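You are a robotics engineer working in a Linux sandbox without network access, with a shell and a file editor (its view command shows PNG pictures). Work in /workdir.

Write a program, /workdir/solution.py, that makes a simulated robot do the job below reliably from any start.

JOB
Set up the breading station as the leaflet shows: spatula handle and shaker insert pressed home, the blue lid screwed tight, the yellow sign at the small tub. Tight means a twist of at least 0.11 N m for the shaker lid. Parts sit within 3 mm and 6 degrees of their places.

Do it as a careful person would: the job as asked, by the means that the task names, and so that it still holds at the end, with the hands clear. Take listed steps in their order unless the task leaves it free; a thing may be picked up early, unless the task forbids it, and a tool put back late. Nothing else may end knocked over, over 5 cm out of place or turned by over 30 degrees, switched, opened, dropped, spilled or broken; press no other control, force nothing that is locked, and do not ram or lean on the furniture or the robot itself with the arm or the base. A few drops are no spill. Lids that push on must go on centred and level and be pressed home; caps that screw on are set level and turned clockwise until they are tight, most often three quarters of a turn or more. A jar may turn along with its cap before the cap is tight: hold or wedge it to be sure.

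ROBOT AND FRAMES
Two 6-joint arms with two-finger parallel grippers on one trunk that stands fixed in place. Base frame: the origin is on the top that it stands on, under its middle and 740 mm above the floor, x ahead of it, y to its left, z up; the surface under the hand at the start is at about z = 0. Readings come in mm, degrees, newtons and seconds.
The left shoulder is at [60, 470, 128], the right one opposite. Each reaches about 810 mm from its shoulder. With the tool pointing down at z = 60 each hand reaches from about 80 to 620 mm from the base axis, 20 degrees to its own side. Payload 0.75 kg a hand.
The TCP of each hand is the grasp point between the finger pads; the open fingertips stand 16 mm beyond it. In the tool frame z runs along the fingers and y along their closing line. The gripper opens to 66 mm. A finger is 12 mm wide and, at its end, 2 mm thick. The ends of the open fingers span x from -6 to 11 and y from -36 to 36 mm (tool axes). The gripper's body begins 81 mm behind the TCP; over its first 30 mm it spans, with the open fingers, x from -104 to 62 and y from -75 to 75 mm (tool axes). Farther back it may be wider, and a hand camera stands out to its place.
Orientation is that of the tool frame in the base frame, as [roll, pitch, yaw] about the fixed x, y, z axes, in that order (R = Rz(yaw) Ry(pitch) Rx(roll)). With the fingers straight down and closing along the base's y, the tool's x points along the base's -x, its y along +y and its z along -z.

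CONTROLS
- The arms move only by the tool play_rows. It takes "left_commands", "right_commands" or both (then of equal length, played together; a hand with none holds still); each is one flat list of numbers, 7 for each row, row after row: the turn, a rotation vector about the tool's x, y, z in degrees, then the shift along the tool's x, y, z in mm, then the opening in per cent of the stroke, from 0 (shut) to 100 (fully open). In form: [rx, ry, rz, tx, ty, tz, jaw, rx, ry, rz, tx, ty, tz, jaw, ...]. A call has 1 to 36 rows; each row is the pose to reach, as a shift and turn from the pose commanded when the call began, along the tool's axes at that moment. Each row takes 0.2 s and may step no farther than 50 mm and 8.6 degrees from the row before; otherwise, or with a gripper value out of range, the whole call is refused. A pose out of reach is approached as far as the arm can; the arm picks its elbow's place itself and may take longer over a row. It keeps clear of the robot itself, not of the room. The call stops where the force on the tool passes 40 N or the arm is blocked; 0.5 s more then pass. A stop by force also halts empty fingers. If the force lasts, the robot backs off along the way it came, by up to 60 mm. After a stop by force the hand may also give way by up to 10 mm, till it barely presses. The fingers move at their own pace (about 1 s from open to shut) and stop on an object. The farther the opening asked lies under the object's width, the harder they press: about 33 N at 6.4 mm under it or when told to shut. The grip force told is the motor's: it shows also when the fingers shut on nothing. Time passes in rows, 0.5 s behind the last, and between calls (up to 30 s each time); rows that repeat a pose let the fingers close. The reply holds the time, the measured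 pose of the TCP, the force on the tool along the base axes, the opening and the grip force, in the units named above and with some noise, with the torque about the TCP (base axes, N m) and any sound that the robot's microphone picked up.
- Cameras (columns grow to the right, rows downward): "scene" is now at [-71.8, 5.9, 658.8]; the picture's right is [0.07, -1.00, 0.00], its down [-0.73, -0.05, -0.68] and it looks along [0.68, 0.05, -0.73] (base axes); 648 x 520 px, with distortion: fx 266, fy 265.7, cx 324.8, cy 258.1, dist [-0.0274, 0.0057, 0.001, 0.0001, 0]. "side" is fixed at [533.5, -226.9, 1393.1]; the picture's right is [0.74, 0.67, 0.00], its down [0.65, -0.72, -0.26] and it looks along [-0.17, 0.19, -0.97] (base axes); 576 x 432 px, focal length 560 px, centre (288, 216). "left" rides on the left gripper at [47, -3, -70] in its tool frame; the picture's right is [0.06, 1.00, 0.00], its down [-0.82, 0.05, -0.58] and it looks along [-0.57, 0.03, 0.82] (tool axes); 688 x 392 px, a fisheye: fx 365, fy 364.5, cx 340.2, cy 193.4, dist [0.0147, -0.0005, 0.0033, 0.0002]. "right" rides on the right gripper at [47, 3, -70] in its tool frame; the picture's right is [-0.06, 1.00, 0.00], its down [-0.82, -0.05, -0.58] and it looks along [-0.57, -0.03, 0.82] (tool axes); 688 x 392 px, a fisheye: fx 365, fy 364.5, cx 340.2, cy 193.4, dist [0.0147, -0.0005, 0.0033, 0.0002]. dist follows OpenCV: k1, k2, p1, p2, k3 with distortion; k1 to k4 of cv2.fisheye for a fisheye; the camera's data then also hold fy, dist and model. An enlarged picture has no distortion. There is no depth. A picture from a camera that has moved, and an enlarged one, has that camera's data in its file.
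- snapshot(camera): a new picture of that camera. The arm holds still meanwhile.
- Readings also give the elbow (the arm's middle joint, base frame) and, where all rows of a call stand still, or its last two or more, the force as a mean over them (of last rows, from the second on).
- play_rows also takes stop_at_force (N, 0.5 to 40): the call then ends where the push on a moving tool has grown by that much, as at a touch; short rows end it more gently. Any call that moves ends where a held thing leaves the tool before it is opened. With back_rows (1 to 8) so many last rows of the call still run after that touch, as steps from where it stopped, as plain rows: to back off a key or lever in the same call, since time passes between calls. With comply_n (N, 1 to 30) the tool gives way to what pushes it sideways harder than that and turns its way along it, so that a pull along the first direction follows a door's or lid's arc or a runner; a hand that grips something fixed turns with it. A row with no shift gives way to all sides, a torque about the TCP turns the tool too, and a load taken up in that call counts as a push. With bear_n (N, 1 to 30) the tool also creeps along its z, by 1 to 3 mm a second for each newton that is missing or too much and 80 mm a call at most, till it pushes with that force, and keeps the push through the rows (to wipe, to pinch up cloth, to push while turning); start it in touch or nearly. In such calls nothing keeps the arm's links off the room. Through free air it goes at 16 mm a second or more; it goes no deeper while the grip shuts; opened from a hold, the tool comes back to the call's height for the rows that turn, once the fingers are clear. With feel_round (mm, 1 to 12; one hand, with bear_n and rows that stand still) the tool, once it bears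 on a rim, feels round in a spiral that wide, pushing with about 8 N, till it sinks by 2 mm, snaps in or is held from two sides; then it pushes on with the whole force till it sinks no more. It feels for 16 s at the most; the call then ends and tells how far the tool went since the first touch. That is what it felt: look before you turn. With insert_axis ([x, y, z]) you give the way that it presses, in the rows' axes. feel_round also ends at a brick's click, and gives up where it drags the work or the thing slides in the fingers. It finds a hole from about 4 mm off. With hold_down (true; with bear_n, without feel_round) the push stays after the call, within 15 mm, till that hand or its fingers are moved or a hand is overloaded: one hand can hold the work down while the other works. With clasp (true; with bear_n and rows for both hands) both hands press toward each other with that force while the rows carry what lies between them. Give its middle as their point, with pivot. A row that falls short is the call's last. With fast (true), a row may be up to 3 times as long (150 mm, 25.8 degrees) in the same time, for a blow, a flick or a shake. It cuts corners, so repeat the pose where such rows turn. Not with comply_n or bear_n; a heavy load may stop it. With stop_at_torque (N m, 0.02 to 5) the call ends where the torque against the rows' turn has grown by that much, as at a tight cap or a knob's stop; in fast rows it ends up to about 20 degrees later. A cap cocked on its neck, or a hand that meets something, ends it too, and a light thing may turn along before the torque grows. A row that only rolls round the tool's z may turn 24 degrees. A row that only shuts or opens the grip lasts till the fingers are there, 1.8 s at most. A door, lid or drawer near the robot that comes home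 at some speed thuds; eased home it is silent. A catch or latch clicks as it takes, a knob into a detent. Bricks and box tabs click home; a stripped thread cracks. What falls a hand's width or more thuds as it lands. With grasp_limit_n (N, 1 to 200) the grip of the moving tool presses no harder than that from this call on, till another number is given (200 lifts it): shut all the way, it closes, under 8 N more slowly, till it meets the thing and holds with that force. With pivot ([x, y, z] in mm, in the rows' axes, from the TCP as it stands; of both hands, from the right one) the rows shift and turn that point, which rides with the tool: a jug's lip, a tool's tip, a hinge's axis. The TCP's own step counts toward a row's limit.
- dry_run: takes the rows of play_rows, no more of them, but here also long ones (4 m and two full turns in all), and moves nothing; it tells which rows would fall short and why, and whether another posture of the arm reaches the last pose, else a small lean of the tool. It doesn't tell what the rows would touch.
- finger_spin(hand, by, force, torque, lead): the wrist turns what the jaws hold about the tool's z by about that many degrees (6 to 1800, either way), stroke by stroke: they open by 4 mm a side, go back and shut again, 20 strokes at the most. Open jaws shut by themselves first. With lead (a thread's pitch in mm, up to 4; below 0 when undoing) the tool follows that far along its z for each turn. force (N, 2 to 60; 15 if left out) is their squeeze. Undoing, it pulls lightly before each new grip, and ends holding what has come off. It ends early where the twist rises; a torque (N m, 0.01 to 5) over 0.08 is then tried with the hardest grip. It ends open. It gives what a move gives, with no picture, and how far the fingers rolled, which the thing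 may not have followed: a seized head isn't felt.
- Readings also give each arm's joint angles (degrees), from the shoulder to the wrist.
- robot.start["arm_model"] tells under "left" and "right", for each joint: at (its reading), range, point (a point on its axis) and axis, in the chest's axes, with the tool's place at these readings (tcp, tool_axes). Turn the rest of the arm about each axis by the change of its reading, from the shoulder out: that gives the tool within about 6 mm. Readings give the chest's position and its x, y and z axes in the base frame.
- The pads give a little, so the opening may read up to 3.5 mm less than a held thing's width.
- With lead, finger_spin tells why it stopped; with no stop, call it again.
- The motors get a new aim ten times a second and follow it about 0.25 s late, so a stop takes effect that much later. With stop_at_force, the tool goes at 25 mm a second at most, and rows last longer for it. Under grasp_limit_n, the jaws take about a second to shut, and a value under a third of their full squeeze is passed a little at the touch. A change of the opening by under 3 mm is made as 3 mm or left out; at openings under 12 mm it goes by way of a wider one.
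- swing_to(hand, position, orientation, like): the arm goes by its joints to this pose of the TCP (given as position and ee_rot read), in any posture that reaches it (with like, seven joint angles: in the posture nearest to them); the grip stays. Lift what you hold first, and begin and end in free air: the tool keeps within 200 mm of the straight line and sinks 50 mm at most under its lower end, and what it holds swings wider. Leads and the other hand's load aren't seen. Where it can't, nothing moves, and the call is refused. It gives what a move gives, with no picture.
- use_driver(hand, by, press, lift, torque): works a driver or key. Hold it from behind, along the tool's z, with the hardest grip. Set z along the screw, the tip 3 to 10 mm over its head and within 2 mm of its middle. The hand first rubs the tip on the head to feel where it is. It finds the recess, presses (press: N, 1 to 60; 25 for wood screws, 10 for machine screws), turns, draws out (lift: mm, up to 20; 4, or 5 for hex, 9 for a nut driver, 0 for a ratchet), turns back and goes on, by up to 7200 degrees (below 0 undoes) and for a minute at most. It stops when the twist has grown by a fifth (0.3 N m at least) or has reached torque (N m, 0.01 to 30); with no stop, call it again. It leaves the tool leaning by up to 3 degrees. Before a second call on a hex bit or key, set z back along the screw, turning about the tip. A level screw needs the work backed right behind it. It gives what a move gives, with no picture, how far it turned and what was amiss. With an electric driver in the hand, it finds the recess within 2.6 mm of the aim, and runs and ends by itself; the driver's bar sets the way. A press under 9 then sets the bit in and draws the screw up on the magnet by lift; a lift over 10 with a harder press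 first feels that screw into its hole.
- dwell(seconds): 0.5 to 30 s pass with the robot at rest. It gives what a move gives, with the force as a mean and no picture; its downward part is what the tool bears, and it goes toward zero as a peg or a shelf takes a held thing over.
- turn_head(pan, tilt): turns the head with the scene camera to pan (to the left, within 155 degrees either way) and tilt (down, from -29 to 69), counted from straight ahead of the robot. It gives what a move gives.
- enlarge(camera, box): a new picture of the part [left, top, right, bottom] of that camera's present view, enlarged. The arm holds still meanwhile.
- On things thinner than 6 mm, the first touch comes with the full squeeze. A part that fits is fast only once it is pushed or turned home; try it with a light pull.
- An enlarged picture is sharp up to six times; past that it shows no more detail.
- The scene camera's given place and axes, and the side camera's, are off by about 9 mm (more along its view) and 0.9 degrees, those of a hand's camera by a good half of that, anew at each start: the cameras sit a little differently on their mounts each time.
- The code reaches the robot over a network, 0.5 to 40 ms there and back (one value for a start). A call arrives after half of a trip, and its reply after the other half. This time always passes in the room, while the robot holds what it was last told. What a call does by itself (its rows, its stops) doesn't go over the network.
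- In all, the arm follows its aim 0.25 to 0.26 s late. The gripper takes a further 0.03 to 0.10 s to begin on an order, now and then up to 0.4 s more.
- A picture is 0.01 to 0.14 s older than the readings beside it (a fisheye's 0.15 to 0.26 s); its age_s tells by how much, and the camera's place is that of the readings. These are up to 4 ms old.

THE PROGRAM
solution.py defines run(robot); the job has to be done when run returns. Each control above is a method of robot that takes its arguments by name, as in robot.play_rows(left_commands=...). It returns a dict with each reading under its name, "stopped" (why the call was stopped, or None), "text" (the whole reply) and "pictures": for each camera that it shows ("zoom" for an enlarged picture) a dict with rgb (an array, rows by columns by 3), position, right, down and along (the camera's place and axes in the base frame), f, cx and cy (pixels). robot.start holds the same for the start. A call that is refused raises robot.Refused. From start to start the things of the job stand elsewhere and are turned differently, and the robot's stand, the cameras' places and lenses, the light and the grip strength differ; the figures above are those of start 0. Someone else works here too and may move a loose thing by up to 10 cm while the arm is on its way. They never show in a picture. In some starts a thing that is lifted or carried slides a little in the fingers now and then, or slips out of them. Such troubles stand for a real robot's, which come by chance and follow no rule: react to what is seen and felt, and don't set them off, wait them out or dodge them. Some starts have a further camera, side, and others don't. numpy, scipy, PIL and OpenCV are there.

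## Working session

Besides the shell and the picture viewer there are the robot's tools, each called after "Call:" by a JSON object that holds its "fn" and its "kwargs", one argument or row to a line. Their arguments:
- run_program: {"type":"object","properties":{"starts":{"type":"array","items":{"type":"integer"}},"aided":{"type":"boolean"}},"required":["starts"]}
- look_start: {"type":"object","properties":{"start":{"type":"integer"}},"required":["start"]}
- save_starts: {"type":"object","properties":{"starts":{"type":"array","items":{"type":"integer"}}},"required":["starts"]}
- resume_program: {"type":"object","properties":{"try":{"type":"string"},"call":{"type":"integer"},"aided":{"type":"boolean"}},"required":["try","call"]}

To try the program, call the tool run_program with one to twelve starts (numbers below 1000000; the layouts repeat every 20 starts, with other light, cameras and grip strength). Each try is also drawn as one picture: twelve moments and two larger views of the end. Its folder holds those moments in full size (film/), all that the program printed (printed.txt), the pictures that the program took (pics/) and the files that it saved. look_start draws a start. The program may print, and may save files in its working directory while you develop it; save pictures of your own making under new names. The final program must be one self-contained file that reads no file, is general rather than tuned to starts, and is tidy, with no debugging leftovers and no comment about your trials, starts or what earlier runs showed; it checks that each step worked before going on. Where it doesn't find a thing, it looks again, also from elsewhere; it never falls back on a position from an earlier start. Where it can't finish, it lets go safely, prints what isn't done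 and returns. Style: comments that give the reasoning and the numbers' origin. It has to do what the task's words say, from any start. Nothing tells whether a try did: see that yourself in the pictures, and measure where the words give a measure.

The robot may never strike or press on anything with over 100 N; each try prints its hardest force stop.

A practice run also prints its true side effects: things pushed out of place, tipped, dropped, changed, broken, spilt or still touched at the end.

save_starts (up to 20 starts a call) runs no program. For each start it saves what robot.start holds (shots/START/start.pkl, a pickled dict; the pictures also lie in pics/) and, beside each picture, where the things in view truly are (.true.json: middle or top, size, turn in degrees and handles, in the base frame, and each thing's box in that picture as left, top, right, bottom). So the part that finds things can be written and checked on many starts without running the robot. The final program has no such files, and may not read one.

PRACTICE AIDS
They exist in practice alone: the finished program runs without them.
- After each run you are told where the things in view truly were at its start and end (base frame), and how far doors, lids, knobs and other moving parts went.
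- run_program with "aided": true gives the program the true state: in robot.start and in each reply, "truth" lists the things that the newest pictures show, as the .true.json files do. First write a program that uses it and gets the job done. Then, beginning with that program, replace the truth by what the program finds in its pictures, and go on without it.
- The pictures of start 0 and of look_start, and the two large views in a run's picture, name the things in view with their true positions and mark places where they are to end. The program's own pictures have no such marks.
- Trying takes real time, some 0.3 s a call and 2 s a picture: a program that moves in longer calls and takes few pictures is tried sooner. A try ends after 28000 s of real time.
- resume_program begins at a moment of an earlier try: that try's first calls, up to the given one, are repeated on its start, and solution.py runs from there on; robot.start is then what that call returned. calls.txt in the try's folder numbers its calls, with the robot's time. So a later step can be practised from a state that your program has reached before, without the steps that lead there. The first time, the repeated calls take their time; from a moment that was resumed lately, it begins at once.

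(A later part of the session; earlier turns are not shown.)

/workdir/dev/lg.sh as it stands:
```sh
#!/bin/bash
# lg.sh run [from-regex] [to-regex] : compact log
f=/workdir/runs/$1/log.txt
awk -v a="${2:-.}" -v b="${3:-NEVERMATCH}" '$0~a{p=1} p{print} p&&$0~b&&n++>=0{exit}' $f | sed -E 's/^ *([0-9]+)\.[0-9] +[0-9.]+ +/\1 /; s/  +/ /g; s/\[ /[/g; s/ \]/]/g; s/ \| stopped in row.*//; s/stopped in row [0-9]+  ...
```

```bash
cd /workdir; sed -n 143,340p runs/024_start2003/log.txt | grep -v "nudge\|: q " | cut -c1-170 | head -150; ls runs/024_start2003; tail -5 runs/024_start2003/printed.txt
```

```text
  53.7  10.5    tracked board [ 0.2  0.1 -0. ]
  53.7  10.5    picture 23 scene f 965
  53.7  10.8    tracked utensil tray [-0.8  1.  -0. ]
  53.7  11.1    picture 24 scene f 1059
  53.7  11.3    tracked tub tray [ 1.1  2.5 -0.1]
  53.7  11.5    picture 25 scene f 341
  53.7  11.5    off spatula head: [-1.029e+02 -4.734e+02 -7.800e+00  4.000e-01  6.000e-01  9.900e+00]
  53.7  11.5    off shaker: [-135.  -191.8   -7.8   -0.3   -0.6    9.4]
  53.7  11.5    off small tub: [-5.450e+01  3.346e+02 -7.800e+00 -1.000e-01 -2.000e-01 -4.900e+00]
  53.7  11.5    off large tub: [ 1.094e+02  4.673e+02 -7.900e+00 -0.000e+00 -1.000e-01 -4.800e+00]
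  53.7  11.5    off yellow sign: [ 9.000e+00  2.159e+02 -7.800e+00  2.000e-01  1.000e-01 -4.700e+00]
  53.7  11.5    off orange sign: [ 8.860e+01  3.652e+02 -8.000e+00 -3.000e-01  2.000e-01 -4.900e+00]
  53.7  11.5 === CHECKPOINT before spatula head 0 call 46
  53.7  11.6    plan spatula head: odd False 92 picks 80 places, direct inf
  53.7  13.6    plan spatula head: handover 3.7 after 1
  53.7  13.7       route right via 0 margin 15; ends 40 27
  62.4  13.8          #47 play_rows r 23  F[0.3, -0.4, 3.3] T[-0.09, 0.15, 0.01] w66.0  
  62.4  13.8          lag [ 1.1 -0.8  0.9 -0.3  0.3 -0.4]
  64.0  13.8          #48 play_rows r 4  F[0.4, -0.7, 2.9] T[-0.08, 0.14, 0.04] w66.0  
  64.0  13.8          lag [-1.2 -1.  -0.7  0.1 -0.1  0.1]
  65.0  13.8    picture 26 scene f 1918
  65.0  14.1    picture 27 right f 365
  65.0  14.4       STATE spatula head vs right sd [0.64 0.54 0.59 0.37 0.35 0.26]; truth-est [-0.6  1.1  0.9] yaw -0 tilt 0/0 age 0
  67.0  14.4          #52 play_rows r 2  F[1.6, 0.4, 1.1] T[-0.09, 0.04, 0.02] w33.0  
  68.6  14.4          #53 play_rows r 5  F[1.5, -0.6, 4.6] T[-0.08, 0.11, 0.02] w33.0  
  68.6  14.4          lag [ 0.5  0.3  0.8 -0.  -0.2 -0.1]
  68.6  14.4       settle right [-0.5 -0.3 -0.8] turn [0.  0.2 0.1]
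  69.9  14.4          #54 play_rows r 2  F[0.4, -0.6, 3.9] T[-0.09, 0.04, -0.04] w9.7  
  69.9  14.4    gripped spatula head: 9.7
  71.7  14.5          #55 play_rows r 6  F[0.6, 0.9, -6.3] T[0.07, -0.15, -0.01] w9.7  
  71.7  14.5          lag [ 0.5  1.1  1.3  0.4 -0.3  0.6]
  71.7  14.5    lifted spatula head, short by -1.3
  72.7  14.5    picture 28 scene f 964
  72.7  14.7    tracked utensil tray [-0.7  0.3 -0.1]
  72.7  14.8       route right via 1 margin 15; ends 20 29
  75.9  14.8          #58 play_rows r 11  F[-4.6, -6.2, 0.3] T[-0.1, 0.07, 0.02] w9.7  
  75.9  14.8          lag [ 3.3 -0.8 -0.1 -0.2  0.1 -0.3]
  76.9  14.9    picture 29 scene f 2033
  76.9  15.2    picture 30 right f 365
  76.9  15.5       route left via 0 margin 15; ends 40 22
  83.0  15.5          #62 play_rows l 24  F[-6.6, 9.6, -1.6] T[0.1, -0.08, -0.16] w66.0  
  83.0  15.6          lag [ 1.7  2.1  1.5  0.1 -0.2 -0.2]
  84.0  15.6    picture 31 scene f 1820
  84.0  15.9    picture 32 left f 365
  84.0  16.2       STATE spatula head vs left sd [0.49 0.5  0.61 0.31 0.23 0.28]; truth-est [ 0.1  1.  -0.3] yaw 0 tilt 0/1 age 0
  86.1  16.2          #66 play_rows l 2  F[-7.2, 8.4, -2.1] T[-0.07, 0.03, -0.13] w33.0  
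  87.9  16.2          #67 play_rows l 6  F[-3.4, 7.9, 0.5] T[0.15, -0.06, -0.13] w33.0  
  87.9  16.2          lag [ 1.6 -1.  -0.4 -0.3 -0.   0.5]
  87.9  16.2       settle left [-1.7  1.   0.4] turn [ 0.3  0.  -0.5]
  89.1  16.2          #68 play_rows l 3  F[7.6, -9.7, -1.2] T[-0.12, -0.05, 0.02] w33.0  
  89.1  16.2       settle left [-0.8  1.6  0.7] turn [ 0.2 -0.3 -0.9]
  90.0  16.2          #69 play_rows l 2  F[6.9, -9.1, -1.4] T[-0.11, -0.07, 0.01] w33.0  
  90.0  16.2       settle left [-0.7  1.5  0.6] turn [ 0.1 -0.3 -0.9]
  91.0  16.2          #70 play_rows l 2  F[6.5, -8.6, -2.1] T[-0.11, -0.06, -0.01] w33.0  
  91.0  16.2       settle left [-0.5  1.5  0.6] turn [ 0.1 -0.3 -0.9]
  91.9  16.2          #71 play_rows l 2  F[6.5, -8.0, -1.8] T[-0.12, -0.05, -0.02] w33.0  
  91.9  16.3       settle left [-0.4  1.4  0.5] turn [ 0.1 -0.4 -0.8]
  92.9  16.3          #72 play_rows l 2  F[6.5, -8.3, -2.0] T[-0.11, -0.05, -0.02] w33.0  
  92.9  16.3       settle left [-0.3  1.4  0.4] turn [ 0.1 -0.4 -0.8]
  93.8  16.3          #73 play_rows l 2  F[3.0, -5.8, -1.8] T[-0.04, -0.1, 0.11] w33.0  
  95.2  16.3          #74 play_rows l 2  F[4.4, -7.4, 0.2] T[0.0, 0.04, -0.05] w10.6  
  95.2  16.3    gripped spatula head: 10.6
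  96.5  16.3          #75 play_rows r 2  F[-1.0, -0.7, 1.5] T[-0.09, 0.08, 0.05] w32.6  
  97.9  16.3          #76 play_rows r 4  F[5.7, 6.2, -1.4] T[0.1, -0.11, 0.0] w32.6  
  97.9  16.3          lag [-1.2  0.2 -2.   0.1 -0.1 -0. ]
  97.9  16.4       route right via 0 margin 15; ends 26 40
 103.4  16.5          #77 play_rows r 24  F[0.8, -0.3, -2.5] T[-0.04, -0.17, 0.15] w65.6  
 103.4  16.5          lag [-0.7  0.9 -2.   0.7  0.6  0.1]
 104.2  16.5          #78 play_rows r 1  F[0.8, 0.8, -4.7] T[-0.01, -0.15, 0.14] w65.6  
 104.2  16.5          lag [ 0.9 -1.7  4.1 -0.4 -0.3 -0.1]
 104.2  16.6       route left via 0 margin 15; ends 30 22
 107.6  16.7          #79 play_rows l 13  F[10.0, -3.9, -0.8] T[0.11, 0.01, 0.05] w10.7  
 107.6  16.7          lag [-1.   0.8 -0.9  0.1  0.3  0.1]
 107.6  16.9       route right via 1 margin 15; ends 40 39
 113.3  17.0          #80 play_rows r 24  F[-8.7, -5.4, -1.6] T[-0.06, 0.16, -0.09] w65.6  
 113.3  17.0          lag [-2.2  2.8 -1.6 -0.3 -0.1 -0.1]
 115.0  17.0          #81 play_rows r 6  F[-8.5, -9.4, 1.4] T[-0.11, 0.07, 0.01] w65.6  
 115.0  17.0          lag [1.4 1.6 0.3 0.3 0.1 0.3]
 116.1  17.1    picture 33 right f 365
 116.1  17.3    picture 34 scene f 2021
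 116.1  17.6    picture 35 left f 365
 116.1  18.0    picture 36 right f 1078
 116.1  18.3       STATE spatula head vs board sd [0.43 0.68 0.66 0.27 0.2  0.22]; slid [-0.3 -0.9 -1.6  0.4 -0.2  0.7]; truth-est [ 75.4 -33.6  -1.1] yaw -1 tilt 0/1 age
 116.1  18.3    picture 37 scene f 1158
 116.1  18.6    picture 38 scene f 803
 116.1  18.8    tracked board [-74.1  32.6   0.7]
 116.1  18.9    picture 39 scene f 2025
 116.1  19.1    picture 40 left f 365
 116.1  19.5    picture 41 right f 1046
 116.1  19.7       STATE spatula head vs board sd [0.37 0.29 0.34 0.23 0.21 0.18]; slid [-0.7 -1.  -1.6  0.5 -0.3  0.7]; truth-est [-0.3 -0.6 -0.8] yaw -0 tilt 0/1 age 0
 122.0  19.8          #92 play_rows l 12  F[8.0, -2.9, 0.0] T[0.04, 0.13, 0.01] w10.7  
 122.0  19.8          lag [ 0.6 -1.  -0.5 -0.3 -0.1 -0.4]
 122.0  19.8       settle left [-0.7  1.3  0.4] turn [0.3 0.1 0.4]
 123.0  19.8          #93 play_rows l 2  F[8.7, -3.8, -0.8] T[0.12, 0.12, -0.05] w10.7  
 123.0  19.8       settle left [0.5 0.1 0.8] turn [0.3 0.1 0.3]
 124.0  19.9    picture 42 scene f 2025
 124.0  20.2    picture 43 left f 365
 124.0  20.5    picture 44 right f 1359
 124.0  20.8       STATE spatula head vs board sd [0.27 0.23 0.29 0.19 0.2  0.18]; slid [-1.  -0.7 -1.2  0.3 -0.4  0.6]; truth-est [-0.6 -0.7 -0.1] yaw 0 tilt 1/0 age 0
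 124.0  20.8    off spatula head: [-0.9 -0.1 44.6 -0.2  0.1 -0.2]
 124.0  20.8 === CHECKPOINT lined up spatula head call 97
 125.9  20.8          #98 play_rows l 1  F[2.9, 1.0, 4.3] T[0.07, 0.09, -0.01] w10.7  
 125.9  20.8          lag [-0.2  0.5  1.  -0.2 -0.1  0.6]
 125.9  20.8    off spatula head: [ 0.1  0.3 40.7 -0.2 -0.1  0.6]
 126.9  20.9          #99 play_rows l 2  F[2.0, -0.7, 4.9] T[0.1, 0.12, -0.05] w10.7  
 126.9  20.9          lag [ 0.2  0.6  0.3 -0.1 -0.1  0.5]
 126.9  20.9    off spatula head: [ 0.5  0.4 35.  -0.1 -0.1  0.5]
 127.6  20.9          #100 play_rows l 1  F[2.2, 0.0, 4.2] T[0.1, 0.13, -0.02] w10.7  
 127.6  20.9          lag [ 0.5  0.6  0.8 -0.1 -0.1  0.5]
 127.6  20.9    off spatula head: [ 0.8  0.5 30.5 -0.1 -0.1  0.5]
 128.6  20.9          #101 play_rows l 2  F[2.2, 0.7, 4.3] T[0.09, 0.14, -0.02] w10.7  
 128.6  20.9          lag [ 0.2  0.5  0.9 -0.1 -0.1  0.5]
 128.6  20.9    off spatula head: [ 0.5  0.4 22.5 -0.1 -0.1  0.5]
 129.5  20.9          #102 play_rows l 2  F[2.2, -0.1, 4.3] T[0.06, 0.11, 0.0] w10.7  
 129.5  20.9          lag [ 0.2  0.4  0.9 -0.2 -0.1  0.5]
 129.5  20.9    off spatula head: [ 0.5  0.2 14.6 -0.2 -0.1  0.5]
 130.5  20.9          #103 play_rows l 2  F[1.6, -0.3, 5.3] T[0.03, 0.15, -0.04] w10.7  
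 130.5  20.9          lag [ 0.7  0.1  1.1 -0.1 -0.1  0.5]
 130.5  20.9    off spatula head: [ 1.  -0.1  6.8 -0.1 -0.1  0.5]
 131.4  20.9          #104 play_rows l 2  F[1.4, 0.7, 7.1] T[0.14, 0.19, -0.06] w10.7  
 131.4  20.9          lag [ 0.4 -0.6  2.8 -0.2 -0.2  0.4]
 131.4  20.9    off spatula head: [ 0.7 -0.8  0.5 -0.2 -0.2  0.4]
 132.4  20.9          #105 play_rows l 8 {'stop_at_force': 0.5} F[2.6, -2.2, -0.7] T[0.12, -0.15, 0.05] w10.7 stopped in row 2 (left hand): the force on the tool changed 
 132.4  20.9    off spatula head: [ 0.7 -1.   0.5 -0.3 -0.2  0.4]
 133.6  20.9          #106 play_rows l 2  F[-0.4, 0.7, -1.7] T[0.02, -0.11, 0.05] w18.7  
 134.9  21.0          #107 play_rows l 4  F[-0.9, -0.2, -6.6] T[-0.03, -0.11, 0.01] w18.7  
 134.9  21.0          lag [-3.3 -0.4 -1.7  0.2  0.8 -0.4]
 136.0  21.0    picture 45 scene f 1091
 136.0  21.3    tracked board [0.1 0.  0. ]
 136.0  21.3    picture 46 scene f 2029
 136.0  21.6    picture 47 left f 365
 136.0  21.9    picture 48 right f 1478
 136.0  22.1       STATE spatula head vs board sd [0.37 0.37 0.3  0.29 0.23 0.23]; truth-est [0.8 0.  0.7] yaw 0 tilt 3/2 age 0
 136.0  22.1    off spatula head: [ 0.2 -0.8 -0.2 -0.2 -2.3 -0.3]
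 136.0  22.1    SEATED spatula head fast False
 136.0  22.2       route left via 0 margin 15; ends 27 40
 140.9  22.2          #113 play_rows l 15  F[1.5, -1.9, -5.2] T[-0.03, -0.08, 0.08] w66.0  
calls.pkl
calls.txt
cp_before_insert_0.pkl
cp_before_large_tub_0.pkl
cp_before_lid_0.pkl
cp_before_orange_sign_0.pkl
cp_before_shaker_0.pkl
cp_before_sifter_0.pkl
cp_before_small_tub_0.pkl
cp_before_spatula_handle_0.pkl
cp_before_spatula_head_0.pkl
cp_before_yellow_sign_0.pkl
cp_lined_up_insert.pkl
cp_lined_up_large_tub.pkl
cp_lined_up_lid.pkl
cp_lined_up_orange_sign.pkl
cp_lined_up_shaker.pkl
cp_lined_up_sifter.pkl
cp_lined_up_small_tub.pkl
cp_lined_up_spatula_handle.pkl
cp_lined_up_spatula_head.pkl
cp_lined_up_yellow_sign.pkl
cp_seated_lid.pkl
film
film.png
log.txt
over
pics
printed.txt
raw
solution.py
The station is set up.
cpu 115 pictures 236
```

View /workdir/runs/024_start2003/film.png

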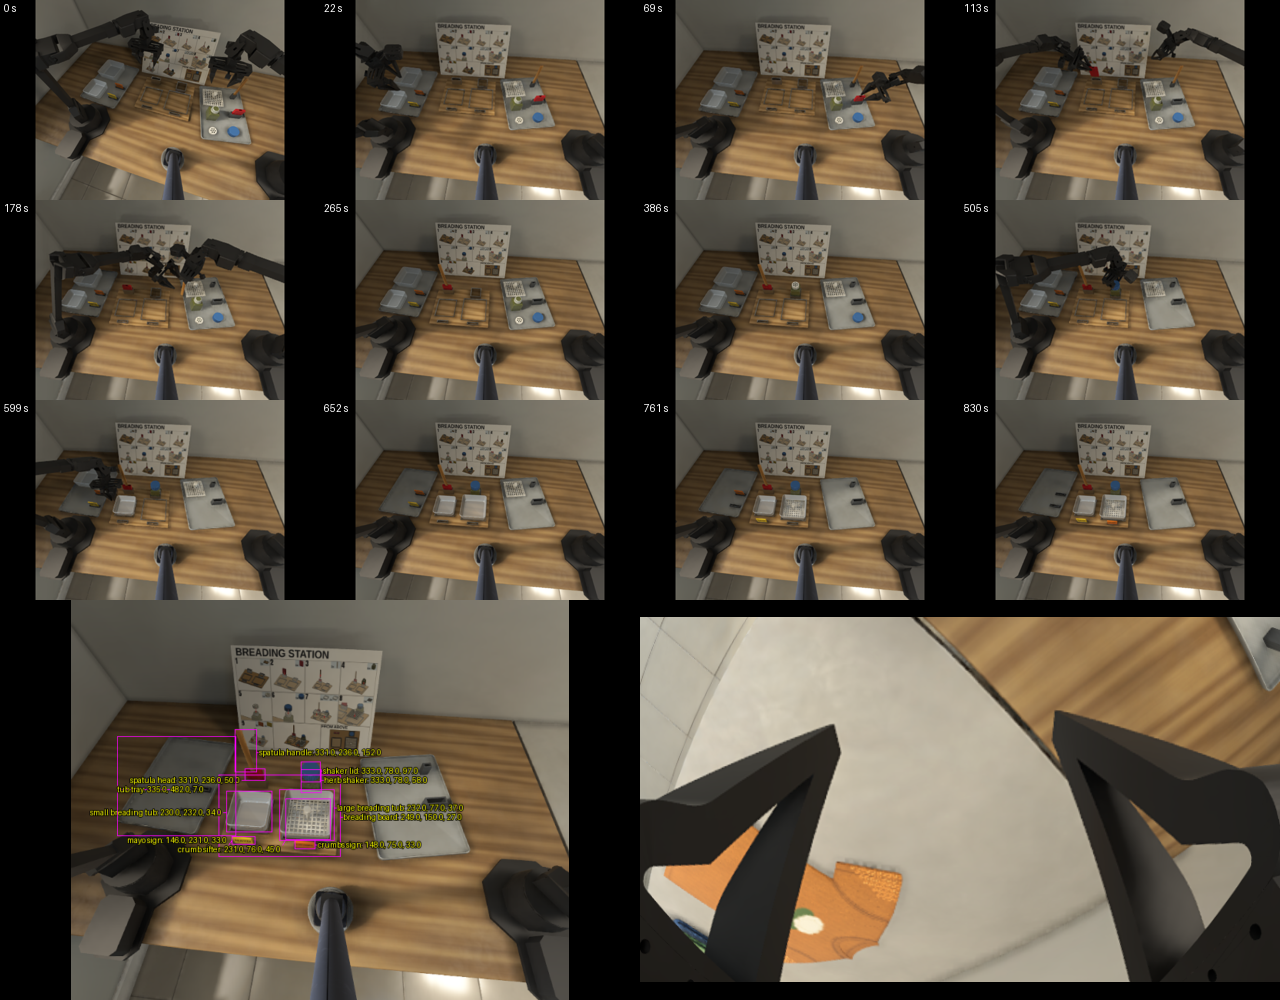

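```bash
cd /workdir; W=170 dev/lg.sh 024_start2010 "lined up large tub" "SEATED large tub" | grep -v "nudge\|picture\|: q " | head -90
```

```text
695 === CHECKPOINT lined up large tub call 518
696 #519 l 1 F[-6.7, 8.1, -1.1] T[0.14, -0.04, 0.05] w2.2 
696 lag [0.4 -2.8 1.7 -0.3 -0. -0.3]
696 off large tub: [0.1 -3.1 8.4 -0.3 -0. -0.3]
697 #520 l 2 F[1.4, -2.6, 2.5] T[-0.06, -0.04, -0.04] w2.2 
697 lag [0.5 -2.3 2.3 -0.3 -0.2 -0.3]
697 off large tub: [0.4 -2.6 4. -0.3 -0.2 -0.3]
698 #521 l 2 F[0.4, 0.5, 5.8] T[-0.11, -0.01, -0.12] w2.2 
698 lag [0.5 -1.7 4.6 -0.4 -0.3 -0.1]
698 off large tub: [0.6 -2. 2. -0.4 -0.3 -0.1]
698 #522 l 8 {'stop_at_force': 0.5} F[-0.6, -0.4, -1.4] T[-0.24, -0.22, 0.04] w2.6 : the force on the tool changed by as much as was asked; the commanded pose now lies on
698 off large tub: [0.3 -1.9 1.6 -0.4 -0.1 -0.]
700 #523 l 2 F[-2.6, 3.5, 0.3] T[-0.16, -0.01, -0.07] w10.2 
701 #524 l 4 F[-0.1, -0.7, -5.2] T[-0.14, -0.03, 0.01] w10.2 
701 lag [-1.1 2. -2.5 0.7 0.4 0.4]
702 tracked board [-0.1 -0.1 0.]
702 STATE large tub vs board sd [0.28 0.47 0.52 0.16 0.28 0.19]; truth-est [0.3 -0.9 0.8] yaw -0 tilt 4/3 age 0
702 off large tub: [0.2 -3.3 3.3 -3.2 -0.3 0.1]
702 TROUBLE the large tub does not sit right
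702 === CHECKPOINT trouble 528 call 528
704 #529 l 4 F[1.3, -1.2, -4.3] T[-0.12, -0.04, 0.07] w10.2 
704 lag [2. 0.5 0.8 0. 0.1 0.2]
704 route left via 1 margin 15; ends 27 40
709 #530 l 21 F[3.3, 2.8, 3.0] T[0.08, -0.14, 0.0] w65.9 
709 lag [2.6 -0.1 2. 0.2 0.1 -0.5]
710 tracked board [-0.1 -0.1 -0.]
710 tracked utensil tray [-0.2 0.2 0.]
710 tracked tub tray [0.9 1.2 -0.1]
710 off spatula head: [-1.2 -0.6 -0.4 -0.2 -0.1 -0.3]
710 off spatula handle: [0.9 0.7 0.6 0.4 0.5 1.2]
710 off shaker: [0.7 1.5 0.3 0.4 -0.3 0.2]
710 off insert: [-0.2 -0.2 0.5 -0.2 0.2 0.]
710 off lid: [-0.6 -1. -0.2 -0.4 0.4 0.]
710 off small tub: [-1. 0.3 0. 0.1 -0.3 0.1]
710 off large tub: [0.3 -3.5 3.3 -3.4 -0.3 0.]
710 off yellow sign: [2.210e+01 1.839e+02 -8.300e+00 4.000e-01 1.000e-01 1.030e+01]
710 off orange sign: [1.017e+02 3.535e+02 -8.500e+00 3.000e-01 9.000e-01 1.030e+01]
710 === CHECKPOINT before large tub 1 call 535
710 plan large tub: odd False 158 picks 160 places, direct 0.0
710 route left via 2 margin 15; ends 40 24
717 #536 l 20 F[-3.2, 1.3, -0.5] T[-0.04, 0.1, 0.1] w65.9 
717 lag [1.4 1.5 1.1 0. -0.2 0.3]
721 #537 l 15 F[0.2, -1.2, 2.7] T[0.1, 0.04, 0.07] w65.9 
721 lag [-4. -0.7 -1.3 0. 0.3 -0.1]
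722 shaker: not in view
722 STATE large tub vs board sd [0.24 0.37 0.33 0.14 0.19 0.17]; truth-est [0.1 -0.7 0.9] yaw 0 tilt 4/4 age 0
724 #541 l 2 F[-3.3, 3.9, 0.5] T[-0.1, -0.03, 0.08] w24.3 
726 #542 l 5 F[0.2, 0.6, 2.9] T[0.17, 0.06, -0.06] w24.3 
726 lag [1.2 0.9 -1.3 0.2 -0.1 0.2]
726 settle left [-1.2 -0.9 1.3] turn [-0.2 0.1 -0.2]
727 #543 l 4 F[2.5, -2.4, -2.2] T[0.04, 0.11, 0.06] w24.3 
727 settle left [1.1 -0.1 2.7] turn [-0.2 -0.3 0.1]
728 #544 l 3 F[-1.5, 0.5, -3.4] T[0.06, -0.05, 0.03] w24.3 
728 settle left [-1.3 2. -0.5] turn [0.2 0.1 0.3]
729 #545 l 4 F[5.1, -8.8, -1.9] T[0.06, -0.07, 0.03] w24.3 
729 settle left [0.3 -1. 3.1] turn [-0. -0.2 0.4]
730 #546 l 3 F[-0.6, 0.4, -4.1] T[-0.05, 0.06, -0.03] w24.3 
730 settle left [-0.8 0.1 -0.4] turn [0.1 0. 0.5]
732 #547 l 2 F[3.3, -2.6, -0.4] T[0.08, 0.12, -0.05] w2.2 
732 gripped large tub: 2.2
734 #548 l 6 F[1.2, -1.5, -6.7] T[0.01, -0.04, -0.08] w2.2 
734 lag [-0.7 2. -5.5 0.6 0.2 -0.3]
734 lifted large tub, short by 5.5
734 route left via 0 margin 15; ends 16 12
734 #549 l 1 F[-7.2, 8.7, -1.8] T[0.1, 0.1, -0.06] w2.2 
734 lag [2.6 1. 2.3 -0.2 0. 0.]
735 STATE large tub vs board sd [0.2 0.41 0.43 0.17 0.18 0.15]; slid [-0.9 -0.3 1.1 0.4 -0.2 -0.6]; truth-est [0.1 -0.3 1.4] yaw 0 tilt 0/0 age 0
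737 #553 l 3 F[1.2, 0.2, 2.8] T[0.25, -0.01, 0.11] w2.2 
737 lag [-1.9 -0.9 -1.1 0.2 0.2 0.3]
737 settle left [1.8 0.7 1.3] turn [-0.2 -0.2 -0.3]
738 #554 l 4 F[7.1, -9.3, -2.7] T[0.2, -0.02, 0.04] w2.2 
738 settle left [2.5 0.2 2.] turn [-0.1 -0.5 0.]
740 #555 l 3 F[3.7, -5.0, -3.7] T[0.11, 0.08, -0.08] w2.2 
740 settle left [-0. 0.4 0.5] turn [0.1 0. -0.2]
741 STATE large tub vs board sd [0.18 0.35 0.38 0.16 0.17 0.14]; slid [-0.8 -0.5 1.3 0.6 -0. -0.6]; truth-est [-0.7 -0.4 1.1] yaw -0 tilt 0/0 age 0
741 off large tub: [0.2 -0.3 10.9 -0. -0.1 0.2]
741 === CHECKPOINT lined up large tub call 558
742 #559 l 1 F[0.2, -0.9, 2.4] T[0.2, 0.06, 0.05] w2.2 
742 lag [-0.8 1.2 -2.3 0.2 0.2 -0.3]
742 off large tub: [-1.3 1.4 3.4 0.2 0.2 -0.3]
742 #560 l 1 F[2.4, -0.5, 8.7] T[0.26, 0.16, -0.12] w2.2 
742 lag [-0.8 1. -0.2 0.1 0.2 -0.2]
742 off large tub: [-1.1 1.1 0.6 0.1 0.2 -0.2]
743 #561 l 8 {'stop_at_force': 0.5} F[-0.7, 0.9, -1.0] T[-0.09, -0.07, 0.02] w2.2 : the force on the tool changed by as much as was asked; the commanded pose now lies on 
743 off large tub: [-1.1 1. 0.6 0. 0.2 -0.2]
744 #562 l 2 F[-1.6, 4.4, -0.7] T[-0.17, -0.05, -0.08] w10.2 
746 #563 l 4 F[0.3, -1.4, -4.3] T[-0.16, -0.01, 0.0] w10.2 
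746 lag [-2.5 -1.5 -1.7 0.4 0.6 -0.]
747 tracked board [-0. 0.1 0.]
747 STATE large tub vs board sd [0.21 0.39 0.4 0.14 0.17 0.16]; truth-est [-0.5 -0.6 0.9] yaw 0 tilt 0/0 age 0
```

```bash
cd /workdir; cat dev/build.sh; cat src/a_geom.py src/b_shapes.py src/c_models.py
```

```text
#!/bin/bash
# build.sh [experiment.py] -> development solution.py ; build.sh final -> clean one
cd /workdir
if [ "$1" = final ]; then cat src/*.py | grep -v '#DBG$' > solution.py
else (echo 'import os as _o; _o.environ["OMP_NUM_THREADS"]=_o.environ["OPENBLAS_NUM_THREADS"]="1"'; cat src/*.py dev/hooks.py $1; echo 'cv2.setNumThreads(1)') > solution.py; fi
python3 -c "import ast;ast.parse(open('solution.py').read())" && wc -l solution.py
import collections
import contextlib
import copy
import functools
import itertools

import cv2
import numpy as np
from scipy.spatial.transform import Rotation

X, Y, Z = np.eye(3)


# ---------------------------------------------------------------------------------------------
# Poses are 4 x 4 matrices in mm; angles are in degrees.
# ---------------------------------------------------------------------------------------------

def unit(v):
    v = np.asarray(v, float)
    return v / np.maximum(np.linalg.norm(v, axis=-1, keepdims=True), 1e-12)


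def turn(vector):
    """Rotation matrix of a rotation vector in degrees."""
    return cv2.Rodrigues(np.radians(np.asarray(vector, float)))[0]


def turn_of(matrix):
    return Rotation.from_matrix(matrix[:3, :3]).as_rotvec(degrees=True)


def pose(position=(0, 0, 0), rotation=(0, 0, 0)):
    out = np.eye(4)
    rotation = np.asarray(rotation, float)
    out[:3, :3] = rotation if rotation.ndim == 2 else turn(rotation)
    out[:3, 3] = position
    return out


def flat_pose(x, y, z, yaw):
    return pose((x, y, z), Z * yaw)


def inverse(frame):
    return pose(-frame[:3, :3].T @ frame[:3, 3], frame[:3, :3].T)


def apply(frame, points):
    return np.asarray(points, float) @ frame[:3, :3].T + frame[:3, 3]


def shifted(frame, shift):
    return pose(frame[:3, 3] + shift, frame[:3, :3])


def yaw_of(frame):
    return np.degrees(np.arctan2(frame[1, 0], frame[0, 0]))


def tilt_of(frame):
    return np.degrees(np.arccos(np.clip(frame[2, 2], -1, 1)))


def wrap(angle, period=360.0):
    return (np.asarray(angle) + period / 2) % period - period / 2


def difference(a, b):
    """Shift and turn (base axes) that take pose a to pose b."""
    return np.r_[b[:3, 3] - a[:3, 3], turn_of(b[:3, :3] @ a[:3, :3].T)]


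def moved(frame, step):
    """The pose shifted by step[:3] and turned about its own origin by step[3:] (base axes)."""
    return pose(frame[:3, 3] + step[:3], turn(step[3:]) @ frame[:3, :3])


def between(a, b, share):
    return moved(a, difference(a, b) * share)


def carried(arm):
    """How a small shift and turn of a frame shows at a point that lies arm away from its origin."""
    out = np.eye(6)
    out[:3, 3:] = -np.radians(np.cross(np.eye(3), arm))
    return out


def in_axes(frame):
    """Takes a shift and turn from a frame's own axes to those that the frame is given in."""
    return np.kron(np.eye(2), frame[:3, :3])


def tool_down(position, yaw=0.0, lean=0.0):
    """Fingers down, the camera side facing away from the heading yaw; lean tips the fingers toward it."""
    return pose(position, turn(Z * yaw) @ turn(Y * (180.0 - lean)))


class Kinematics:
    """One arm as six joints: heading, shoulder, elbow, forearm roll, wrist pitch, wrist roll."""

    def __init__(self, model, chest):
        real = [0, 1, 3, 4, 5, 6]  # the third entry of the readings is a placeholder
        points = np.array(model["point"], float)
        self.sign = np.where([1, 0, 0, 1, 0, 1], np.sign(model["axis"][0][2]), 1.0)
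        self.limits = np.sort(np.array(model["range"], float)[real] * self.sign[:, None], axis=1)
        self.shoulder = points[1] + chest
        upper = points[3] - points[1]
        self.upper = np.linalg.norm(upper)
        self.crook = np.degrees(np.arccos(upper[2] / self.upper))
        heading = turn(Z * model["at"][0] * self.sign[0]) @ X
        self.crook = np.copysign(self.crook, upper @ heading) - model["at"][1]
        self.fore = np.linalg.norm(points[5] - points[3])
        self.hand = np.linalg.norm(np.array(model["tcp"]) - points[5])

    def chain(self, q):
        """Tool pose, and a point on each joint's axis with that axis."""
        heading = turn(Z * q[0])
        elbow = self.shoulder + heading @ turn(Y * (q[1] + self.crook)) @ Z * self.upper
        fore = heading @ turn(Y * (q[1] + q[2] - 90))
        wrist = elbow + fore[:, 0] * self.fore
        rolled = fore @ turn(X * q[3])
        hand = rolled @ turn(Y * q[4]) @ turn(X * q[5])
        tool = pose(wrist + hand[:, 0] * self.hand, np.c_[-hand[:, 2], hand[:, 1], hand[:, 0]])
        points = np.array([self.shoulder, self.shoulder, elbow, wrist, wrist, wrist])
        axes = np.array([Z, heading[:, 1], heading[:, 1], fore[:, 0], rolled[:, 1], hand[:, 0]])
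        return tool, points, axes

    def tool(self, q):
        return self.chain(q)[0]

    def jacobian(self, q):
        """Tool shift (mm) and turn (degrees) for one degree of each joint."""
        tool, points, axes = self.chain(q)
        return np.r_[np.radians(np.cross(axes, tool[:3, 3] - points)).T, axes.T]

    def joints(self, tool):
        """Joint angles with the elbow up and the wrist bent forward; beyond its length the arm is straight."""
        wrist = tool[:3, 3] - tool[:3, 2] * self.hand - self.shoulder
        span = np.clip(np.linalg.norm(wrist), 50, self.upper + self.fore - 0.01)
        at_shoulder = np.arccos((self.upper ** 2 + span ** 2 - self.fore ** 2) / (2 * self.upper * span))
        at_elbow = np.arccos((self.upper ** 2 + self.fore ** 2 - span ** 2) / (2 * self.upper * self.fore))
        q0 = np.degrees(np.arctan2(wrist[1], wrist[0]))
        q1 = np.degrees(np.arccos(unit(wrist)[2]) - at_shoulder) - self.crook
        q2 = 180 - np.degrees(at_elbow) + self.crook
        m = (turn(Z * q0) @ turn(Y * (q1 + q2 - 90))).T @ np.c_[tool[:3, 2], tool[:3, 1], -tool[:3, 0]]
        wrist_angles = [np.arctan2(m[1, 0], -m[2, 0]), np.arccos(np.clip(m[0, 0], -1, 1)),
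                        np.arctan2(m[0, 1], m[0, 2])]
        return np.r_[q0, q1, q2, np.degrees(wrist_angles)]


# ---------------------------------------------------------------------------------------------
# Shapes: faces (to tell what hides what) and edges (to lay over the pictures).
# ---------------------------------------------------------------------------------------------

def rect(width, depth, z, x=0.0, y=0.0, corner=0.0):
    """A level rectangle's outline, counter-clockwise; corner rounds it."""
    signs = np.array([[1, 1], [-1, 1], [-1, -1], [1, -1]])
    arcs = np.radians(np.arange(4)[:, None] * 90 + (np.linspace(0, 90, 5) if corner else np.zeros(1)))
    flat = signs[:, None] * [width / 2 - corner, depth / 2 - corner] + corner * np.stack([np.cos(arcs), np.sin(arcs)], -1)
    flat = flat.reshape(-1, 2) + [x, y]
    return np.c_[flat, np.full(len(flat), z)]


def circle(radius, z, x=0.0, y=0.0, sides=40):
    angle = np.arange(sides) * 2 * np.pi / sides
    return np.c_[x + radius * np.cos(angle), y + radius * np.sin(angle), np.full(sides, z)]


class Shape:
    """Skins stretched over outlines. Each edge knows its two faces' normals and two weights: how far
    to trust it as an outline against what lies behind, and as a crease between two faces in view."""

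    def __init__(self, milky=False):
        self.milky = milky  # its own far edges show through it, but those of other things do not
        self.faces = np.zeros((0, 4, 3))
        self.edges = np.zeros((0, 2, 3))
        self.normals = np.zeros((0, 2, 3))
        self.trust = np.zeros((0, 2))

    def skin(self, rings, trust=None, sides=None, solid=True):
        """rings run up the outside, over the top and down the inside; trust has a pair for each ring,
        sides one for each band between two rings."""
        rings = np.array(rings, float)
        count = rings.shape[1]
        trust = [(0, 0)] * len(rings) if trust is None else trust
        sides = [(0, 0)] * (len(rings) - 1) if sides is None else sides
        ahead = np.roll(rings, -1, axis=1)
        quads = np.stack([rings[:-1], ahead[:-1], ahead[1:], rings[1:]], axis=2)
        normal = unit(np.cross(quads[:, :, 2] - quads[:, :, 0], quads[:, :, 3] - quads[:, :, 1]))
        capped = np.concatenate([np.tile(-Z, (1, count, 1)), normal, np.tile(Z, (1, count, 1))])
        for k, pair in enumerate(trust):
            self.lines(rings[k], ahead[k], capped[k], capped[k + 1], pair)
        for k, pair in enumerate(sides):
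            self.lines(rings[k], rings[k + 1], np.roll(normal[k], 1, axis=0), normal[k], pair)
        if solid:
            caps = [np.stack([np.tile(r.mean(0), (count // 2, 1)), r[::2], r[1::2], np.roll(r, -2, axis=0)[::2]], 1)
                    for r in (rings[0][::-1], rings[-1])]
            self.faces = np.concatenate([self.faces, quads.reshape(-1, 4, 3)] + caps)
        return self

    def lines(self, starts, ends, first, second, pair):
        if max(pair) > 0:
            self.edges = np.concatenate([self.edges, np.stack([starts, ends], 1)])
            both = np.stack([np.broadcast_to(n, np.shape(starts)) for n in (first, second)], 1)
            self.normals = np.concatenate([self.normals, both])
            self.trust = np.concatenate([self.trust, np.tile(pair, (len(starts), 1))])
        return self

    def mark(self, ring, pair):
        """An outline that is seen on a level face."""
        return self.lines(ring, np.roll(ring, -1, axis=0), Z, Z, pair)


SHARP, FAINT, OUTLINE, UNSEEN = (1.0, 1.0), (1.0, 0.4), (1.0, 0.0), (0.0, 0.0)


# Blocks stand for things and arms where only their bulk matters: eight corners, two outlines of four.

SIDES = np.array([[0, 3, 2, 1], [4, 5, 6, 7], [0, 1, 5, 4], [1, 2, 6, 5], [2, 3, 7, 6], [3, 0, 4, 7]])


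def block(width, depth, bottom, top, x=0.0, y=0.0):
    return np.r_[rect(width, depth, bottom, x, y), rect(width, depth, top, x, y)]


def beam(start, end, side, width, height):
    along = unit(end - start)
    frame = pose(start, np.c_[side, np.cross(along, side), along])
    return apply(frame, block(width, height, 0, np.linalg.norm(end - start)))


def walls(lower, upper, thickness):
    """Four blocks along the sides of a box that is open at the top."""
    out = []
    for k in range(4):
        ends = [k, (k + 1) % 4]
        inward = thickness * np.cross(Z, unit(lower[ends[1]] - lower[k]))
        out.append(np.concatenate([np.r_[ring[ends], ring[ends[::-1]] + inward] for ring in (lower, upper)]))
    return out


def faces_of(blocks):
    return np.asarray(blocks)[:, SIDES].reshape(-1, 4, 3)


def least_gap(first, second, enough=40.0):
    """The least distance between two sets of blocks, by separating axes; below 0 they overlap."""
    apart = np.maximum(first.min(1)[:, None] - second.max(1), second.min(1) - first.max(1)[:, None]).max(2)
    near = np.nonzero(apart < enough)
    if not len(near[0]):
        return enough
    pairs = np.stack([first[near[0]], second[near[1]]])
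    faces = pairs[:, :, SIDES]
    normals = np.cross(faces[..., 2, :] - faces[..., 0, :], faces[..., 3, :] - faces[..., 1, :])
    edges = pairs[:, :, [1, 3, 4]] - pairs[:, :, :1]
    crossed = np.cross(edges[0][:, :, None], edges[1][:, None]).reshape(-1, 9, 3) + 1e-9
    spans = unit(np.concatenate([normals[0], normals[1], crossed], axis=1)) @ pairs.transpose(0, 1, 3, 2)
    low, high = spans.min(3), spans.max(3)
    return min(enough, np.maximum(np.maximum(low[0] - high[1], low[1] - high[0]).max(1), apart[near]).min())


# ---------------------------------------------------------------------------------------------
# The things of the job. All sizes were measured from close-up pictures of them. Each thing's origin
# is the middle of its foot, and its x runs along its longer side.
# ---------------------------------------------------------------------------------------------

BOARD_TOP, TRAY_FLOOR = 12.0, 4.0
# Middle (x, y), outer size, top and wall of each holder on the board and each stand on the trays.
HOLDERS = {
    "spatula head": (-85.2, 84.0, 58.0, 20.9, 54.0, 4.5),
    "shaker": (74.3, 83.8, 59.9, 59.9, 35.6, 4.5),
    "small tub": (-82.1, -18.3, 107.2, 107.2, 19.3, 4.4),
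    "large tub": (74.3, -18.4, 132.2, 132.2, 19.3, 4.4),
    "yellow sign": (-82.1, -101.7, 58.8, 13.6, 23.8, 3.9),
    "orange sign": (74.2, -101.7, 58.8, 13.6, 23.8, 3.9),
}
STANDS = {
    "utensil tray": [(62.1, -21.2, 58.1, 19.0, 40.0, 4.0), (70.3, 100.0, 24.0, 16.0, 43.5, 4.0)],
    "tub tray": [(75.0, -100.2, 60.2, 14.6, 14.0, 4.0), (75.0, -20.0, 60.2, 14.6, 14.0, 4.0)],
}


class Thing:
    """period is the turn about z after which it looks the same, 0 for a round thing. Where its outline is the same
    upside down, patterns tell which way up it is: dark points in print, a hole or a hollow, as many light ones
    beside them, and the face's normal."""

    def __init__(self, shape, blocks, period, patterns=()):
        self.shape, self.blocks, self.period, self.patterns = shape, np.array(blocks), period, patterns
        corners = self.blocks.reshape(-1, 3)
        self.low, self.high = corners.min(0), corners.max(0)
        self.middle = (self.low + self.high) / 2
        self.corners = block(*(self.high - self.low)[:2], self.low[2], self.high[2], *self.middle[:2])

    def upside_down(self, place):
        return place @ pose(Z * self.high[2], X * 180)


def add_holder(shape, holder, foot, wall_trust, top_trust, throat_trust):
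    x, y, width, depth, top, wall = holder
    chamfer = 2.2
    rings = [rect(width - 2 * inset, depth - 2 * inset, z, x, y)
             for inset, z in ((0, foot), (0, top), (wall - chamfer, top), (wall, top - chamfer), (wall, foot))]
    shape.skin(rings, [wall_trust, top_trust, (throat_trust[0], 0.2 * throat_trust[1]), throat_trust, UNSEEN],
               [wall_trust, UNSEEN, UNSEEN, UNSEEN])
    return walls(rings[0], rings[1], wall)


def make_board():
    # The board and its holders' walls are wood on wood; only the grey rims stand out well.
    shape, blocks = Shape().skin([rect(310, 230, 0), rect(310, 230, BOARD_TOP)]), [block(310, 230, 0, BOARD_TOP)]
    for holder in HOLDERS.values():
        blocks += add_holder(shape, holder, BOARD_TOP, (0.15, 0), SHARP, SHARP)
    return Thing(shape, blocks, 360)


def make_tray(stands):
    rings = [rect(241 - inset, 331 - inset, z, corner=12) for inset, z in ((4, 8.7), (0, 12.7), (4, 14.7))]
    shape = Shape().skin(rings, [UNSEEN, (0.5, 0.5), UNSEEN], solid=False)
    blocks = [block(241, 331, 0, TRAY_FLOOR)] + walls(rect(241, 331, 0), rect(241, 331, 14), 6)
    for stand in stands:
        blocks += add_holder(shape, stand, TRAY_FLOOR, OUTLINE, FAINT, UNSEEN)
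    return Thing(shape, blocks, 360)


def make_leaflet():
    # A sheet that leans back by 30 degrees on its stand.
    sheet = np.array([[[210, y + 3, z], [-210, y + 3, z], [-210, y, z], [210, y, z]] for y, z in ((-98, 1), (55, 265))], float)
    bulk = np.r_[rect(420, 193, 0), rect(420, 44, 265, y=75)]
    return Thing(Shape().skin(sheet, [OUTLINE, SHARP], [SHARP]), [bulk], 360)


def make_head():
    blade = [rect(39.6, 2.4, 0), rect(47.6, 5.9, 4.6), rect(47.6, 10.9, 18.5), rect(47.6, 10.9, 55)]
    shape = Shape().skin(blade, [OUTLINE] * 3 + [UNSEEN], [OUTLINE, FAINT, FAINT])
    top = np.array([[23.8, 5.45], [7.45, 5.45], [7.45, 6.0]])  # it is a little thicker round the socket
    top = np.r_[top, top[::-1] * [-1, 1]]
    shape.skin([np.c_[np.r_[top, -top], np.full(12, z)] for z in (55, 75)], [UNSEEN, FAINT], [OUTLINE])
    return Thing(shape.mark(rect(14.9, 6.4, 75), SHARP), [block(47.6, 10.9, 0, 75)], 180)


def make_bar(width, depth, height, patterns=()):
    shape = Shape().skin([rect(width, depth, z, corner=0.8) for z in (0, height)], [OUTLINE, FAINT], [OUTLINE])
    return Thing(shape, [block(width, depth, 0, height)], 180, patterns)


def make_sign():
    word, blank = (np.array([[x, 0, z] for x in range(-16, 17, 2) for z in heights]) for heights in ((27, 30), (21, 37)))
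    return make_bar(50, 5, 42, [(word + 2.5 * side, blank + 2.5 * side, side) for side in (Y, -Y)])


def make_shaker():
    shape = Shape().skin([rect(side, side, z, corner=2) for side, z in ((49.5, 0), (49.5, 63), (40, 71.8))],
                         [OUTLINE] * 3, [OUTLINE] * 2)
    neck = [(19.7, 71.8), (19.7, 81.5), (18.6, 82.6), (16, 82.6), (16, 89.4), (14.9, 90.5), (12.9, 90.5)]
    shape.skin([circle(*ring) for ring in neck], [OUTLINE, (1, 0.3), (1, 0.3), (0.5, 0.2), (1, 0.3), (1, 0.3), SHARP],
               [OUTLINE, OUTLINE, UNSEEN, OUTLINE, OUTLINE, UNSEEN])
    return Thing(shape, [block(49.5, 49.5, 0, 68), block(34, 34, 68, 90.5)], 90)


def make_insert():
    shape = Shape().skin([circle(19.5, 0), circle(19.5, 9.6), circle(18.7, 10.4)], [OUTLINE, (1, 0.2), (1, 0.5)], [OUTLINE, UNSEEN])
    shape.mark(circle(2.7, 10.4, sides=12), SHARP)
    return Thing(shape, [block(36, 36, 0, 10.4)], 0, [(circle(1, 10.4), circle(5.5, 10.4), Z)])


def make_lid():
    shape = Shape().skin([circle(24.6, 0), circle(24.6, 24)], [OUTLINE, FAINT], [OUTLINE])
    return Thing(shape, [block(46, 46, 0, 24)], 0, [(circle(14, 0), circle(22.3, 0), -Z)])


def make_sifter():
    shape = Shape().skin([rect(112.7, 112.7, 0), rect(112.7, 112.7, 8.6)], [(0.5, 0), SHARP], [OUTLINE])
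    knob = [(5.1, 8.6), (5.1, 38.3), (7.9, 38.3), (11.2, 41.4), (11.2, 53.8), (7.9, 58)]
    shape.skin([circle(*ring, sides=24) for ring in knob], [UNSEEN] * 2 + [OUTLINE] * 4, [OUTLINE, UNSEEN] + [OUTLINE] * 3)
    return Thing(shape.mark(rect(104, 104, 8.6), (0.5, 0.5)), [block(112.7, 112.7, 0, 8.6), block(22, 22, 8.6, 58)], 90)


def make_tub(side, height):
    # The walls, 2.7 thick, draw in by 4.5 toward the foot.
    rings = [rect(side - 9, side - 9, 6, corner=12), rect(side, side, height, corner=12),
             rect(side - 5.4, side - 5.4, height, corner=9.3), rect(side - 24.7, side - 24.7, 2.5, corner=9.4)]
    shape = Shape(milky=True).skin(rings, [OUTLINE, FAINT, OUTLINE, (0.5, 0.5)], [OUTLINE, UNSEEN, UNSEEN])
    foot = side - 10
    return Thing(shape, [block(foot, foot, 0, 2.5)] + walls(rect(foot, foot, 0), rect(side, side, height), 2.7), 90)


THINGS = {
    "board": make_board(), "leaflet": make_leaflet(), **{name: make_tray(stands) for name, stands in STANDS.items()},
    "spatula head": make_head(), "spatula handle": make_bar(14, 6, 170),
    "shaker": make_shaker(), "insert": make_insert(), "lid": make_lid(), "sifter": make_sifter(),
    "small tub": make_tub(105, 44), "large tub": make_tub(130, 50),
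    "yellow sign": make_sign(), "orange sign": make_sign(),
}
REVERSIBLE = "spatula handle"  # its ends are alike, and either snaps in
# Their colours in the pictures, as red against green and yellow against blue (see Picture).
TINTS = {
    "utensil tray": (0.02, 0.08), "tub tray": (0.0, 0.05), "leaflet": (0.03, 0.1), "spatula head": (1.2, 0.6),
    "spatula handle": (0.37, 0.77), "shaker": (0.0, 0.39), "insert": (0.03, 0.1), "lid": (-0.4, -0.55),
    "sifter": (0.03, 0.1), "yellow sign": (0.15, 0.92), "orange sign": (0.52, 0.84),
}


# ---------------------------------------------------------------------------------------------
# The gripper, in the tool's axes.
# ---------------------------------------------------------------------------------------------

STROKE, TIP = 66.0, 16.0
# Cross-sections of a finger as its camera shows them: z, least and most x, inner and outer face from the jaw's opening.
FINGER = [(-66, -23, 27, 2, 22), (-50, -21, 29, 2, 22), (-41, -19, 21, 1.7, 21), (-28, -15.1, 17.8, 3.1, 18.6), (TIP, -1.5, 8.9, -0.1, 0.3)]
# Rail, camera, motor bracket and wrist; together they fill the span that is given for the gripper's body.
BODY = np.array([block(60, 150, -115, -81), block(48, 56, -115, -58, x=48), block(104, 70, -140, -83, x=-52), block(80, 80, -235, -115)])


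def finger_rings(opening, side):
    return [rect(high - low, outer - inner, z, (high + low) / 2, side * (opening + inner + outer) / 2)
            for z, low, high, inner, outer in FINGER]


@functools.lru_cache(maxsize=8)
def finger_shape(opening):
    shape = Shape()
    for side in (1, -1):
        shape.skin(finger_rings(opening, side), [UNSEEN] * 4 + [OUTLINE], [UNSEEN] * 3 + [OUTLINE])
    return shape


@functools.cache
def finger_blocks(opening):
    out = []
    for side in (1, -1):
        rings = finger_rings(opening, side)
        out += [np.r_[rings[3], rings[4]], np.r_[rings[1], rings[3]], np.r_[rings[1] - 31 * Z, rings[1]]]
    return np.array(out)
```

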